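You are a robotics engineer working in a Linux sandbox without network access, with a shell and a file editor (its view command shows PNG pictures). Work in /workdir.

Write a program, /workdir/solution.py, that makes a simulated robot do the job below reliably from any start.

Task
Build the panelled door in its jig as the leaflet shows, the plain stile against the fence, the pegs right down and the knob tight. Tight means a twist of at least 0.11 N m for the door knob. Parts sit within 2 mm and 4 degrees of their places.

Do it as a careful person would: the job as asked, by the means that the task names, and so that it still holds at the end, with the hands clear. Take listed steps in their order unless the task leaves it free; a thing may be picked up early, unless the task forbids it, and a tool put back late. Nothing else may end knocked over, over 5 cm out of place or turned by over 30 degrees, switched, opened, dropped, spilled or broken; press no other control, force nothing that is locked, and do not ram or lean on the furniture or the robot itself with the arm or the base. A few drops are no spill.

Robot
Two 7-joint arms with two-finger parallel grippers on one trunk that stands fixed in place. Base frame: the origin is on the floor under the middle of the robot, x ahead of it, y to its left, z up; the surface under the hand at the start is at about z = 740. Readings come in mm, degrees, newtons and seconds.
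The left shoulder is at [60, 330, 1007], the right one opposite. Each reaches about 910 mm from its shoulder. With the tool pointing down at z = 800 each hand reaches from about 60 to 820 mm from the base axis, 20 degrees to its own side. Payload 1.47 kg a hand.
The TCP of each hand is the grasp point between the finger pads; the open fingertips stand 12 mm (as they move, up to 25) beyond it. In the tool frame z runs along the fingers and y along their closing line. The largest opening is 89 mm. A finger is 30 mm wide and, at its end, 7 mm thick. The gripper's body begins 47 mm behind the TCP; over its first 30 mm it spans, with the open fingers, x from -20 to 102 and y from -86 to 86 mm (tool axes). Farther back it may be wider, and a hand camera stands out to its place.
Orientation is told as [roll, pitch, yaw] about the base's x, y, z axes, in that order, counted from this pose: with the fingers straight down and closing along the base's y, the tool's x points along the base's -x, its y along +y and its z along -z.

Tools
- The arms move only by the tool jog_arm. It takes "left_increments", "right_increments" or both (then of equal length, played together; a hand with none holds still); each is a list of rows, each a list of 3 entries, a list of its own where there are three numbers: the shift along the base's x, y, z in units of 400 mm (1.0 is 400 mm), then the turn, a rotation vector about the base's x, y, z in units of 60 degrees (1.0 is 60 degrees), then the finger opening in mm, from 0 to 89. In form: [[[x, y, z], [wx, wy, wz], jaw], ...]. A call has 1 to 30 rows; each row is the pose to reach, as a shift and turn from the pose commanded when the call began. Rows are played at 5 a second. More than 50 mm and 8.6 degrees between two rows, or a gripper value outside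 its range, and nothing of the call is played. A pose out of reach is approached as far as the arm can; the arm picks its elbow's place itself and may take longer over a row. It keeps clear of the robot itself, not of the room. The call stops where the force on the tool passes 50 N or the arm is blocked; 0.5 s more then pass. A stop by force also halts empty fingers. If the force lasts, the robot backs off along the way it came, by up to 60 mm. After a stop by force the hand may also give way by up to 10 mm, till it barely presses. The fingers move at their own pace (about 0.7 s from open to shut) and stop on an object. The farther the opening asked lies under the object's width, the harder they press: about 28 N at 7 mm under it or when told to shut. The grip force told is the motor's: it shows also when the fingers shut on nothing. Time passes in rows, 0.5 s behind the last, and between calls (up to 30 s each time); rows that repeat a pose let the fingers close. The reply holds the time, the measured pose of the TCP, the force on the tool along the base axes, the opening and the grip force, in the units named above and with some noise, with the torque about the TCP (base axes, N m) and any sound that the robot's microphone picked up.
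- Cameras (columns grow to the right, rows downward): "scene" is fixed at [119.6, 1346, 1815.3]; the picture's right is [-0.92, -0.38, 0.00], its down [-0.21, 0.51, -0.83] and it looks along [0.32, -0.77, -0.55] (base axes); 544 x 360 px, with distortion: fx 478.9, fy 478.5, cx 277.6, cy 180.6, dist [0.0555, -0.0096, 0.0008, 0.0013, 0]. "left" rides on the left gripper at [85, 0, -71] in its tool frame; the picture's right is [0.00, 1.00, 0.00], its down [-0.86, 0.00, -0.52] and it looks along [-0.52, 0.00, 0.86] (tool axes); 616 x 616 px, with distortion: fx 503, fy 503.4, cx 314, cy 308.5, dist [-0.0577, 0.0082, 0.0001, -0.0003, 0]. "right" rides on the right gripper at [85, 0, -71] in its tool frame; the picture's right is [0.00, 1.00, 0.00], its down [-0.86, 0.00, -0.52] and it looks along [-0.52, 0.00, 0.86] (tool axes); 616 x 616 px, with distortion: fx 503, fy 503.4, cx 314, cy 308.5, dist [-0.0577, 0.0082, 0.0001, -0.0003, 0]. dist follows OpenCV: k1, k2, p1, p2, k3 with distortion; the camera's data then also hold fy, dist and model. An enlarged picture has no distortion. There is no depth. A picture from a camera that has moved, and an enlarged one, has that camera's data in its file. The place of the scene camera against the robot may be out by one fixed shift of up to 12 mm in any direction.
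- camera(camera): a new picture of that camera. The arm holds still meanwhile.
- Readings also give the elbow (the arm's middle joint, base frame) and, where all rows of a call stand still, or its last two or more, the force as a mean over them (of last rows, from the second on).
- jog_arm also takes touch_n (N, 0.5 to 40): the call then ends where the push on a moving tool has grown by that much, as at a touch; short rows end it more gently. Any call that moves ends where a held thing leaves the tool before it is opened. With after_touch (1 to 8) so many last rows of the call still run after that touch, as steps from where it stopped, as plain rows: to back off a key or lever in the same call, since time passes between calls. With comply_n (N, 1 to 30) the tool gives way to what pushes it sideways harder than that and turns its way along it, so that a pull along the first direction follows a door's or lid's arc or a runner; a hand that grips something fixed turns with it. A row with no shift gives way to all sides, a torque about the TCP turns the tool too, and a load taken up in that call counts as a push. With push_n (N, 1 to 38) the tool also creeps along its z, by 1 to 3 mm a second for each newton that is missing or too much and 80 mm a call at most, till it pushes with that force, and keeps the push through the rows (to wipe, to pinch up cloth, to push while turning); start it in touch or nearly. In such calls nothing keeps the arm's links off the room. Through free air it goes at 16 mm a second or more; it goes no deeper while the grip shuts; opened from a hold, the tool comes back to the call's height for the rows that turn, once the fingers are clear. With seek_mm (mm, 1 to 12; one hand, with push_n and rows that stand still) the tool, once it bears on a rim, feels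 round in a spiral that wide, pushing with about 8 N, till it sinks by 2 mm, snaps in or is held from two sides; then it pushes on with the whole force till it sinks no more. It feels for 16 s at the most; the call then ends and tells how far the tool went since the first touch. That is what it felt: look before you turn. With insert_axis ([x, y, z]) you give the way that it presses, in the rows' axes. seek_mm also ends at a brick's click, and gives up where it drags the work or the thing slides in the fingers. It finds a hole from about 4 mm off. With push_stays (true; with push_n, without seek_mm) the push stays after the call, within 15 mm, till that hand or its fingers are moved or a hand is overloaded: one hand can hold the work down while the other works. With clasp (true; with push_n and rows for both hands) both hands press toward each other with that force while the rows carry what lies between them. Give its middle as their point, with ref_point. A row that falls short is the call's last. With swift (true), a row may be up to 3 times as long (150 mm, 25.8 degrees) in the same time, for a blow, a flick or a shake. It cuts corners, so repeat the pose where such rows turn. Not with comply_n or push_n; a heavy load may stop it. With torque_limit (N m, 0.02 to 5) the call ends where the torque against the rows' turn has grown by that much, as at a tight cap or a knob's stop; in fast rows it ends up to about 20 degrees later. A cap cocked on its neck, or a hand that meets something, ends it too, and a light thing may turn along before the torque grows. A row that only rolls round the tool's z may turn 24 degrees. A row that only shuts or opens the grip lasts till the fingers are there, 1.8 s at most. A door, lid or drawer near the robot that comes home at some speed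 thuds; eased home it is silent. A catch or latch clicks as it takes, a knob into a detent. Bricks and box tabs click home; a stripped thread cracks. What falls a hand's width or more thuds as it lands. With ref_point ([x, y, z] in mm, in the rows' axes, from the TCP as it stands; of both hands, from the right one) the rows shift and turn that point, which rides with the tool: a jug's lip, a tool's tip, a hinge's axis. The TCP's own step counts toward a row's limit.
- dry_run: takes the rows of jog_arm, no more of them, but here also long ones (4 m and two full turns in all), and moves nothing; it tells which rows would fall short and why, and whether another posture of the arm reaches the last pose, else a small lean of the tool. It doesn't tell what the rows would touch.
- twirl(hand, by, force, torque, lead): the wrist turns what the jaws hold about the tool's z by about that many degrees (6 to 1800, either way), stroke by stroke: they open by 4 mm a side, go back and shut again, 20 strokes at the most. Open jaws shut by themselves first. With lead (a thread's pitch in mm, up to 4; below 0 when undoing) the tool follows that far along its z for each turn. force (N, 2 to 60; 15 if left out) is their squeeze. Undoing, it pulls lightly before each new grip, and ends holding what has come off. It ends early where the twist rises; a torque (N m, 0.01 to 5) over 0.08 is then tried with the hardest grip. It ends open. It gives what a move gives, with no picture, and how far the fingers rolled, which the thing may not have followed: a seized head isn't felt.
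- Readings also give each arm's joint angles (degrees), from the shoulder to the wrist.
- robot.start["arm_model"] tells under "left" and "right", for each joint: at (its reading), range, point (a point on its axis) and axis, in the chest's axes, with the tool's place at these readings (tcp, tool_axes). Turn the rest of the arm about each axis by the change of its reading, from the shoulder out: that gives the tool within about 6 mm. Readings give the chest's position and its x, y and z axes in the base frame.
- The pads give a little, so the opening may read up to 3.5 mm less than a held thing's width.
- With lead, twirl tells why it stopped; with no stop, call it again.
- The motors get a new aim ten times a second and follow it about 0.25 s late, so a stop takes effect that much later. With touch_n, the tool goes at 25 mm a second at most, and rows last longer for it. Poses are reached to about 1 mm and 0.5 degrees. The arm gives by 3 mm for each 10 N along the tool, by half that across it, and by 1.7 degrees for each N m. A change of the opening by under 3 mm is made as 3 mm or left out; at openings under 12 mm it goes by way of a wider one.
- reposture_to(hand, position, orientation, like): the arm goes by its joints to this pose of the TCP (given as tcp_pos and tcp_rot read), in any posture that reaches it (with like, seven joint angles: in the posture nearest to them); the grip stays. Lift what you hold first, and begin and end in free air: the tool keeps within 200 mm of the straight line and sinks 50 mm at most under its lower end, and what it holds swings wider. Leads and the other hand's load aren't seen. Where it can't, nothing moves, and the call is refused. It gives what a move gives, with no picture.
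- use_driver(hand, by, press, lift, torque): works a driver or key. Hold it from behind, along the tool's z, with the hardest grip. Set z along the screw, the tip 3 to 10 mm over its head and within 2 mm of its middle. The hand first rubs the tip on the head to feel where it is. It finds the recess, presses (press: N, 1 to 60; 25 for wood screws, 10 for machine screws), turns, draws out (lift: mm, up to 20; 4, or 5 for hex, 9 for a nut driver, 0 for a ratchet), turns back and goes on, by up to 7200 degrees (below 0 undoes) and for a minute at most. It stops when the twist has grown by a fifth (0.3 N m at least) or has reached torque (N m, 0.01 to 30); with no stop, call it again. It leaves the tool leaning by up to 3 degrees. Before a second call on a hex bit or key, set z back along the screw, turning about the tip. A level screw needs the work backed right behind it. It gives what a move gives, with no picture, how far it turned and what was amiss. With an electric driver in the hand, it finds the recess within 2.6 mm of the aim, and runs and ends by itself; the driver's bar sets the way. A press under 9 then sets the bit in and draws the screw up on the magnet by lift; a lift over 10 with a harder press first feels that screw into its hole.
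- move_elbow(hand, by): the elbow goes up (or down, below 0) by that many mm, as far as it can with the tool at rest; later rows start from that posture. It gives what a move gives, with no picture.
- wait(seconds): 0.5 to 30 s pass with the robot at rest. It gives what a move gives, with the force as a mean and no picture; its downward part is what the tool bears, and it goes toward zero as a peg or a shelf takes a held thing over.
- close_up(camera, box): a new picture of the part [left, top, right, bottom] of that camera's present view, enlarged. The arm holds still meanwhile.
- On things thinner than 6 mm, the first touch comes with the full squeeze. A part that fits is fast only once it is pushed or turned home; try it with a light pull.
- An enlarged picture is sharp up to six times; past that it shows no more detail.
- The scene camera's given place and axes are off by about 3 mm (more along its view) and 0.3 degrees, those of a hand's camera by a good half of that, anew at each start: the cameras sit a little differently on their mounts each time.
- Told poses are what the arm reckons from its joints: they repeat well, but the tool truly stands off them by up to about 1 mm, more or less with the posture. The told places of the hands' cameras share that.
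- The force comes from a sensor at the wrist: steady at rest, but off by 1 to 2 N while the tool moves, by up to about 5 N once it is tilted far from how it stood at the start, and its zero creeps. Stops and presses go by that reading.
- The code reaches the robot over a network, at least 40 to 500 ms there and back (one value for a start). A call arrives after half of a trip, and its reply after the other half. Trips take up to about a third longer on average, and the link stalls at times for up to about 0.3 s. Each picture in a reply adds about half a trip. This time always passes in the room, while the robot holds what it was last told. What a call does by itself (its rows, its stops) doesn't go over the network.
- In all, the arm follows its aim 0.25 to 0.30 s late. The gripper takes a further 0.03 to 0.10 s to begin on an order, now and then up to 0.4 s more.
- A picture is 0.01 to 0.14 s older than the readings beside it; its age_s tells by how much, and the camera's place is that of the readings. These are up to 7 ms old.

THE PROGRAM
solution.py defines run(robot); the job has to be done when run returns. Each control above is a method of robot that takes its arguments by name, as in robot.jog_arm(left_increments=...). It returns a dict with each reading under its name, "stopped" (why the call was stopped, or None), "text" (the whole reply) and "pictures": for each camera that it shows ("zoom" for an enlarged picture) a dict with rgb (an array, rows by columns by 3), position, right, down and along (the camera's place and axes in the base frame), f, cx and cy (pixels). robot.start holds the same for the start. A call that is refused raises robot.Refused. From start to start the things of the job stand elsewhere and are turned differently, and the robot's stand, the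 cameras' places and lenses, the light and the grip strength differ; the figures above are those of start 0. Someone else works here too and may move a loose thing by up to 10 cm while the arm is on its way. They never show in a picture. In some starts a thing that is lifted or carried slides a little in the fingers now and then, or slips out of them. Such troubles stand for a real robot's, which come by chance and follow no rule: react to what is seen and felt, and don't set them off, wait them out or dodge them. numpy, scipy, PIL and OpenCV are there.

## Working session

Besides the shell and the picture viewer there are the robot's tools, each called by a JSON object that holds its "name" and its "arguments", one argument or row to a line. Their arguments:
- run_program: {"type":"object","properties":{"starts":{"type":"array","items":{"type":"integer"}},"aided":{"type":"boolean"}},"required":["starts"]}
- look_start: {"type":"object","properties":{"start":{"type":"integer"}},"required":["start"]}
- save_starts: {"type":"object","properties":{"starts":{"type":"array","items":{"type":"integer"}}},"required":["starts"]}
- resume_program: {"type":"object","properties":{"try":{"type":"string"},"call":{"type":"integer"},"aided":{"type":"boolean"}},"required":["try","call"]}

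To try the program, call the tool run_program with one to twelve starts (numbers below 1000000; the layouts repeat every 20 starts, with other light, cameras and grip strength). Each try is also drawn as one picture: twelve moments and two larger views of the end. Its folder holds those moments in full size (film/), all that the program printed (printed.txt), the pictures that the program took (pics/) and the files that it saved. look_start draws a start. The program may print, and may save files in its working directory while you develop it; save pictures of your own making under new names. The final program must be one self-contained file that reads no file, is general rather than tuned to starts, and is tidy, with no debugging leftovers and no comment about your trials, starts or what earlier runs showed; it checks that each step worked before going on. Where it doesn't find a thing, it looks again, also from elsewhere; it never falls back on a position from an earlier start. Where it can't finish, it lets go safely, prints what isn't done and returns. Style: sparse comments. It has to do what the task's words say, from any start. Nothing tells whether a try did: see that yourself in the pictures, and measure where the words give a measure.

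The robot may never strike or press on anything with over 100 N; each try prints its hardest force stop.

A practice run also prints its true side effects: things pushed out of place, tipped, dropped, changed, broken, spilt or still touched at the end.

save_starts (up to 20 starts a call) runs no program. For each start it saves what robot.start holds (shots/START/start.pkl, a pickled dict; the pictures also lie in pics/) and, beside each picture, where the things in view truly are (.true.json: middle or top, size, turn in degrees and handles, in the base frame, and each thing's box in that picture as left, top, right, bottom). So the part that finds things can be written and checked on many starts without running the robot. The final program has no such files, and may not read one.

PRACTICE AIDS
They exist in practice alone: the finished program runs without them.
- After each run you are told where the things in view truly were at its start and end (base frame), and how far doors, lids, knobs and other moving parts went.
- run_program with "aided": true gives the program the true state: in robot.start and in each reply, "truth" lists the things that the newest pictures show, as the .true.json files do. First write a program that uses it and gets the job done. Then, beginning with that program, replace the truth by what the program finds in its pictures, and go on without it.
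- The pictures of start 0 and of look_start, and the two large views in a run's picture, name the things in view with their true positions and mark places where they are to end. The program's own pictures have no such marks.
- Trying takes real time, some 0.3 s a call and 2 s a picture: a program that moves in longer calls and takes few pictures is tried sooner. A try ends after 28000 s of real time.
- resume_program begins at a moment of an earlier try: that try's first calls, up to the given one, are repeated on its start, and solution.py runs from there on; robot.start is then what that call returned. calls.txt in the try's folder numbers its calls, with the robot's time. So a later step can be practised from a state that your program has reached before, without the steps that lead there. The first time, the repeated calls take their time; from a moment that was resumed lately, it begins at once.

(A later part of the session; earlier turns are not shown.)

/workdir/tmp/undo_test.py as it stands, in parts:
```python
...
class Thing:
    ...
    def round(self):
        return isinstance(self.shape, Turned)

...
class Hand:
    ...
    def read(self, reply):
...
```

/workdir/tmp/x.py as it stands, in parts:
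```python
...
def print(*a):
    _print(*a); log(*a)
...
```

View /workdir/tmp/a.png

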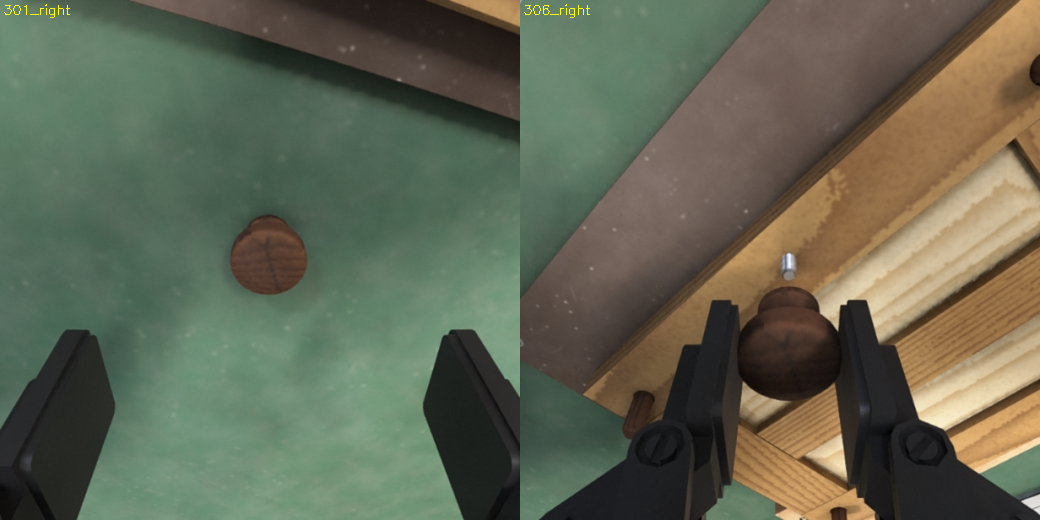

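```bash
cd /workdir && cmp solution.py dev/final_052.py && cmp solution.py runs/052_start177/solution.py && echo same && python dev/lint.py solution.py; wc -l solution.py; ls runs | tail -20; cat tmp/undo_test.py | head -80; cat tmp/res.py | head -60
```

```text
same
undefined set()
long 0 120
1947 solution.py
049_start162
049_start163
049_start164
049_start165
050_start161
051_start161
052_start166
052_start167
052_start168
052_start169
052_start170
052_start171
052_start172
052_start173
052_start174
052_start175
052_start176
052_start177
053_start166
054_start177
"""Builds the panelled door in its jig, in the leaflet's order.

Lengths are in mm, angles in degrees. A hand's frame has its origin at the TCP, x away from its
camera, y along the closing line and z up the fingers. A part's frame has its origin in the
middle of its underside, x along it, and its groove (if it has just one) toward -y.
"""
import contextlib
import functools
import itertools
import math
from collections import Counter, namedtuple

import cv2
import numpy as np
from scipy.ndimage import gaussian_filter1d
from scipy.optimize import linprog
from scipy.spatial.transform import Rotation

TABLE = 740.0
UP = np.array([0.0, 0.0, 1.0])


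class Trouble(Exception):
    """A step went wrong in a way that a fresh look and another try may mend."""


class GiveUp(Exception):
    """The job cannot be finished."""


def vec(*values):
    return np.array(values, float)


def unit(v):
    return v / (np.linalg.norm(v, axis=-1, keepdims=True) + 1e-9)


def wrap(angle, period=360.0):
    return (angle + period / 2) % period - period / 2


def turn(yaw=0.0, pitch=0.0, roll=0.0):
    return Rotation.from_euler('xyz', [roll, pitch, yaw], degrees=True).as_matrix()


def spin(rotvec):
    return Rotation.from_rotvec(rotvec, degrees=True).as_matrix()


def rotvec(matrix):
    return Rotation.from_matrix(matrix).as_rotvec(degrees=True)


class Pose:
    def __init__(self, p=(0, 0, 0), R=None):
        self.p = np.array(p, float)
        self.R = np.eye(3) if R is None else np.array(R, float)

    def __call__(self, points):
        return np.asarray(points, float) @ self.R.T + self.p

    def __mul__(self, other):
        return Pose(self(other.p), self.R @ other.R)

    def inv(self):
        return Pose(-self.p @ self.R, self.R.T)

    def local(self, points):
        return (np.asarray(points, float) - self.p) @ self.R

    def shifted(self, d):
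        return Pose(self.p + d, self.R)

    def raised(self, dz):
        return self.shifted(dz * UP)

    def at_height(self, z):
        return self.raised(z - self.p[2])


_run2 = run
def run(robot):
    rows = [[[0, 0, 0.04 * i], [0, 0, 0], 89] for i in (0, 0, 0, 1, 2, 2, 2)]
    reply = robot.jog_arm(left_increments=rows, right_increments=rows)
    pics = {side: robot.camera(camera=side)['pictures'][side] for side in ('left', 'right')}
    robot.start.update(reply); robot.start['pictures'] = pics
    _run2(robot)
```

```bash
cd /workdir && tail -60 tmp/undo_test.py; echo ------; tail -5 runs/052_start166/calls.txt; tail -5 runs/052_start177/calls.txt; echo; cat runs/053_start166/printed.txt | tail -20; grep -n "def run" -A40 solution.py | tail -70
```

```text
        elif step is SQUARING:
            self.square_up(step)
        elif not self.loose(step.kind):
            self.tries[step] += 3
            raise Trouble('no %s is to be seen' % step.kind)
        elif strays:
            self.pass_on(strays[0])
        else:
            (self.advance_part if step in FRAME else self.fit_peg if step in PEGS else self.fit_knob)(step)

    def build(self):
        trouble = None
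        while self.undone():
            step = self.undone()[0]
            self.tries[step] += 1
            if self.tries[step] > 18:
                raise GiveUp(trouble or 'the %s does not go in' % step.kind)
            try:
                for hand in self.hands:
                    if hand.held:
                        self.put_aside(hand)
                if trouble:
                    self.let_go()
                if step is not SQUARING and (self.last_seen is not None or not self.loose(step.kind)):
                    self.search()
                if trouble and self.jig and step is not SQUARING:
                    self.look_at_jig()
                trouble = None
                self.work()
            except (Trouble, self.robot.Refused, ValueError) as why:
                trouble = why
                print('Trying again: %s.' % why)


def run(robot):
    door = Door(robot)
    try:
        door.build()
        print('The door is built.')
    except GiveUp as why:
        print('Not finished: %s. Not done: %s.' % (why, ', '.join(step.kind for step in door.undone())))
        door.let_go()
    for hand in door.hands:
        if not hand.parked:
            hand.line(hand.aim.at_height(max(hand.aim.p[2], TABLE + 260)))


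def run(robot):
    hands = [Hand(robot, 'left'), Hand(robot, 'right')]
    hand = min(hands, key=lambda h: abs(h.pose.p[1]))
    x, y = (423, -1) if hand.pose.p[0] < 580 else (573, 0)
    at = tips_at(vec(x, y, 782), turn(hand.pose.yaw), 30)
    hand.line(at.raised(60), jaw=50, hold=2)
    hand.line(at, step=5.0, touch_n=4.0)
    hand.line(hand.aim, jaw=0, hold=3)
    zero, out = hand.moment[2], []
    for k in range(1, 21):
        hand.line(at * flat(0, 0, 0, k), hold=1)
        out.append(round(hand.moment[2] - zero, 2))
    print(hand.side, 'gap', hand.gap, 'undoing twist by degree', [float(v) for v in out])
------
430 983.8 s jog_arm
431 985.5 s jog_arm
432 988.3 s jog_arm
433 988.5 s camera
434 989.7 s jog_arm
294 742.1 s jog_arm
295 743.1 s jog_arm
296 745.7 s jog_arm
297 745.8 s camera
298 746.9 s jog_arm

Traceback (most recent call last):
  File "solution.py", line 1951, in run
    hands = [Hand(robot, 'left'), Hand(robot, 'right')]
             ~~~~^^^^^^^^^^^^^^^
  File "solution.py", line 856, in __init__
    view = View(robot.start['pictures'][side], self.pose, self.gap)
                ~~~~~~~~~~~~~~~~~~~~~~~^^^^^^
KeyError: 'left'
1937:def run(robot):
1938-    door = Door(robot)
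1939-    try:
1940-        door.build()
1941-        print('The door is built.')
1942-    except GiveUp as why:
1943-        print('Not finished: %s. Not done: %s.' % (why, ', '.join(step.kind for step in door.undone())))
1944-        door.let_go()
1945-    for hand in door.hands:
1946-        if not hand.parked:
1947-            hand.line(hand.aim.at_height(max(hand.aim.p[2], TABLE + 260)))
```

```bash
cd /workdir && grep -n "twirl" -B25 -A25 solution.py | head -150; grep -n "^class Arm" -A70 solution.py | head -130
```

```text
931-        change = rotvec(turn(-goal.yaw) @ goal.R @ lean.T)
932-        angle = np.hypot(swing, np.linalg.norm(change))
933-        count = int(max(np.linalg.norm(goal.p - start.p) / step, angle / min(7.5, 1.5 + step / 4))) + 1
934-        return [Pose(start.p + f * (goal.p - start.p), turn(start.yaw + f * swing) @ spin(f * change) @ lean)
935-                for f in np.arange(1, count + 1) / count]
936-
937-    def line(self, goal, step=40.0, jaw=None, hold=0, **options):
938-        jaw = self.jaw if jaw is None else jaw
939-        poses = self.between(self.aim, goal, step) + [goal] * hold
940-        return self.play([(pose, jaw) for pose in poses], **options)
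941-
942-    def can_follow(self, poses):
943-        return all(WRIST_RANGE[0] - 5 < self.stretch(pose)[0] < WRIST_RANGE[1] + 8 for pose in poses)
944-
945-    def route(self, start, stations, step):
946-        poses, last = [], start
947-        for station in stations:
948-            poses += self.between(last, station, step, long_way=True)
949-            last = station
950-        return poses
951-
952-    def cramped(self):
953-        """Whether the arm has drifted into a posture that would cost it reach."""
954-        return self.joints[0] > 85 or self.joints[1] < -10 or self.joints[5] < 0
955-
956:    def twirl(self, by, **options):
957:        self.read(self.robot.twirl(hand=self.side, by=by, **options))
958-        self.aim, self.jaw = self.pose, self.gap
959-        return self.reply['fingers rolled'], self.reply['stopped']
960-
961-    def reposture(self, goal):
962-        like = [-120, 50, 120, 120, -40, 90, self.sign * (self.stretch(goal)[1] - 180)]
963-        angles = Rotation.from_matrix(goal.R).as_euler('xyz', degrees=True)
964-        # The arm's search for a way may fail once and succeed the next time.
965-        for _ in range(5):
966-            with contextlib.suppress(self.robot.Refused):
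967-                self.read(self.robot.reposture_to(hand=self.side, position=goal.p.tolist(),
968-                                                  orientation=angles.tolist(), like=[float(a) for a in like]))
969-                break
970-        self.aim = self.pose
971-
972-
973-def eye_pose(target, yaw, slant, distance, high=0.0):
974-    """The hand pose whose camera looks slant degrees off the vertical, with target high degrees above its middle."""
975-    R = turn(yaw, LENS_TILT - slant)
976-    along = turn(yaw, high - slant) @ -UP
977-    return Pose(target - distance * along - R @ LENS, R)
978-
979-
980-BODY = np.array([(-22, 22, -86, 86, 47, 77), (-104, -60, -48, 48, 52, 100), (-90, 50, -60, 60, 77, 150),
981-                 (-55, 55, -55, 55, 150, 300)], float).reshape(-1, 3, 2)
982-
--
1829-                self.take(plan)
1830-                self.release(plan.hand, plan.grip.opening)
1831-                return part, plan.hand
1832-        hand, home = self.bring(step)
1833-        return hand and self.feel_in(hand, home), hand
1834-
1835-    def fit_peg(self, step):
1836-        peg, hand = self.insert(step)
1837-        for force in (8.0, 30.0) if peg else ():
1838-            self.press_on(hand, peg, force)
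1839-            if -4 < peg.pose.p[2] - TABLE - BOARD < 1.5:
1840-                peg.built, self.done[step] = True, peg
1841-                return
1842-        if peg:
1843-            self.push(self.done[KNOB_STILE], KNOB_STILE)
1844-            raise Trouble('the peg does not go right down')
1845-
1846-    def fit_knob(self, step):
1847-        knob, hand = self.insert(step)
1848-        if not knob:
1849-            return
1850-        stile, point = self.seat(step)
1851-        axis = vec(*knob.pose.p[:2], stile.pose(point)[2])
1852-        height, stopped = min(knob.pose.p[2] - axis[2], THREAD), None
1853-        for _ in range(10):
1854:            # The hand wanders as it twirls, so it is set back over the stud for each turn.
1855-            hand.line(tips_at(axis + (12 + max(height, 0)) * UP, turn(hand.aim.yaw), WIDTH['knob']), step=4.0)
1856:            rolled, stopped = hand.twirl(360, force=15, torque=TIGHT, lead=PITCH)
1857-            height -= PITCH * rolled / 360
1858-            if stopped:
1859-                break
1860-        knob.pose = flat(*axis + THREAD * UP)
1861-        self.press_on(hand, knob, 5.0)
1862-        if 'torque' not in (stopped or '') or knob.pose.p[2] > axis[2] + 2.5:
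1863-            raise Trouble('the knob is not tight yet')
1864-        knob.built, self.done[step] = True, knob
1865-
1866-    def square_up(self, step):
1867-        """Tightening the knob shifts the door, so it is nudged sideways by the knob and pushed home again."""
1868-        stile, knob = self.done[KNOB_STILE], self.done[KNOB]
1869-        self.look_at_jig()
1870-        ahead, aside, askew = self.errors(stile, KNOB_STILE)
1871-        rails = np.mean([self.errors(self.done[rail], rail)[1] for rail in RAILS])
1872-        if max(abs(aside), abs(rails), 2.3 * abs(askew) - ahead) < min(0.7 + 0.2 * self.tries[step], 1.8):
1873-            self.done[step] = stile
1874-            return
1875-        aside = (aside + rails) / 2
1876-        if abs(aside) > 0.5:
1877-            knob.pose = flat(*stile.pose(STUD))
1878-            options = [(hand, tips_at(knob.pose(12 * UP), turn(self.jig.pose.yaw + yaw), WIDTH['knob']))
1879-                       for hand in self.hands for yaw in (0, 180)]
1880-            costs = [hand.strain(at) + np.linalg.norm(hand.aim.p - at.p) / 500 for hand, at in options]
1881-            hand, at = options[np.argmin(costs)]
```

```bash
cd /workdir && python - <<'E'
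s=open('tmp/undo_test.py').read()
s=s.replace("""    hands = [Hand(robot, 'left'), Hand(robot, 'right')]
    hand = min(""","""    robot.start['pictures'] = {side: robot.camera(camera=side)['pictures'][side] for side in ('left', 'right')}
    hands = [Hand(robot, 'left'), Hand(robot, 'right')]
    print([h.pose.p.round() for h in hands])
    hand = min(""")
open('tmp/undo_test.py','w').write(s)
E
sed -n 848,875p solution.py; tail -30 runs/052_start166/printed.txt; ls runs/052_start166; cp tmp/undo_test.py solution.py
```

```text
        self.robot, self.side = robot, side
        self.sign = 1 if side == 'left' else -1
        chest = Pose(robot.start['chest position'], np.array(robot.start['chest axes']).T)
        self.shoulder = chest(robot.start['arm_model'][side]['point'][0])
        self.read(robot.start)
        self.aim, self.jaw = self.pose, OPEN
        self.held = self.grip = self.width = None
        self.parked = False
        view = View(robot.start['pictures'][side], self.pose, self.gap)
        self.first_views, self.green = [view], view.green
        self.mount = find_mount(self.first_views)

    def look(self):
        picture = self.robot.camera(camera=self.side)['pictures'][self.side]
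        view = View(picture, self.pose, self.gap, self.mount, self.green)
        self.green = view.green
        if len(self.first_views) < 4 and self.gap > OPEN - 1:
            self.first_views.append(view)
            self.mount = find_mount(self.first_views)
        return view

    def read(self, reply):
        key = self.side + '_'
        self.pose = Pose(reply[key + 'tcp_pos'], turn(*reply[key + 'tcp_rot'][::-1]))
        self.force = np.array(reply[key + 'contact_force'])
        self.moment = np.array(reply[key + 'moment'])
        self.gap = reply[key + 'finger_gap']
        self.squeeze = reply[key + 'gripper_force']
Trying again: the knob stile is no longer between the fingers.
Trying again: the knob does not find its seat.
The door is built.
calls.txt
film
film.png
pics
printed.txt
solution.py
```

{"name": "resume_program", "arguments": {
  "try": "052_start166",
  "call": 434
}}

```text
start 166: the program ran to its end; ended at 1022 s after 25 calls; force stops 0; side effects: door knob is still touched; picture: runs/055_start166/film.png
truly, at the start (base frame, mm): plain stile middle [478.0, 208.0, 749.0], turned -4.0 degrees; knob stile middle [490.0, -178.0, 755.0], turned 179.0 degrees; muntin middle [654.0, -495.0, 749.0], turned 178.0 degrees; door rail middle [570.0, 308.0, 749.0], turned 109.0 degrees; door panel middle [601.0, 473.0, 748.0], turned 80.0 degrees; door rail middle [521.0, -288.0, 749.0], turned -86.0 degrees; door panel middle [500.0, -369.0, 748.0], turned -2.0 degrees; walnut peg middle [481.0, 528.0, 760.0], turned -83.0 degrees; walnut peg middle [526.0, 475.0, 760.0], turned -114.0 degrees; walnut peg middle [380.0, 330.0, 764.0], turned -90.0 degrees; walnut peg middle [380.0, 290.0, 764.0], turned -90.0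 degrees; door knob middle [466.0, -229.0, 754.0], turned -177.0 degrees; leaflet middle [802.0, -61.0, 873.0], turned -97.0 degrees
truly, at the end (base frame, mm): plain stile middle [585.0, -1.0, 761.0], turned -90.0 degrees; knob stile middle [425.0, -1.0, 767.0], turned 90.0 degrees; muntin middle [505.0, -1.0, 761.0], turned -90.0 degrees; door rail middle [504.0, 109.0, 761.0], turned 90.0 degrees; door panel middle [466.0, -1.0, 760.0], turned 90.0 degrees; door rail middle [505.0, -111.0, 761.0], turned -90.0 degrees; door panel middle [544.0, -1.0, 760.0], turned 90.0 degrees; walnut peg middle [429.0, 108.0, 772.0], turned -146.0 degrees; walnut peg middle [580.0, -110.0, 772.0], turned -169.0 degrees; walnut peg middle [580.0, 108.0, 772.0], turned -124.0 degrees; walnut peg middle [430.0, -110.0, 772.0], turned -123.0 degrees; door knob middle [423.0, -1.0, 784.0], turned -157.0 degrees; leaflet middle [802.0, -61.0, 873.0], turned -97.0 degrees
[array([4.820e+02, 1.000e+00, 1.005e+03]), array([ 400., -480., 1040.])]
left gap 29.5 undoing twist by degree [-0.14, -0.17, -0.2, -0.2, -0.2, -0.2, -0.19, -0.17, -0.16, -0.17, -0.16, -0.16, -0.13, -0.14, -0.13, -0.12, -0.11, -0.08, -0.1, -0.09]
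```

```bash
cd /workdir && cp dev/final_052.py solution.py && cmp solution.py runs/052_start177/solution.py && echo restored && python dev/lint.py solution.py && tail -14 solution.py && for i in $(seq 166 177); do echo "== $i"; cat runs/052_start$i/printed.txt; done
```

```text
restored
undefined set()
long 0 120
                print('Trying again: %s.' % why)


def run(robot):
    door = Door(robot)
    try:
        door.build()
        print('The door is built.')
    except GiveUp as why:
        print('Not finished: %s. Not done: %s.' % (why, ', '.join(step.kind for step in door.undone())))
        door.let_go()
    for hand in door.hands:
        if not hand.parked:
            hand.line(hand.aim.at_height(max(hand.aim.p[2], TABLE + 260)))
== 166
Trying again: the knob stile is no longer between the fingers.
Trying again: the knob does not find its seat.
The door is built.
== 167
Trying again: the plain stile is not where it was.
Trying again: the peg is no longer between the fingers.
The door is built.
== 168
The door is built.
== 169
Trying again: the rail is not where it was.
The door is built.
== 170
Trying again: the rail is no longer between the fingers.
The door is built.
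== 171
Trying again: the plain stile is no longer between the fingers.
Trying again: the knob stile is no longer between the fingers.
The door is built.
== 172
Trying again: the plain stile is no longer between the fingers.
Trying again: the panel is no longer between the fingers.
Trying again: the peg is no longer between the fingers.
The door is built.
== 173
Trying again: the rail is no longer between the fingers.
Trying again: the peg has moved.
The door is built.
== 174
The door is built.
== 175
The door is built.
== 176
Trying again: the knob stile is not where it was.
The door is built.
== 177
The door is built.
```

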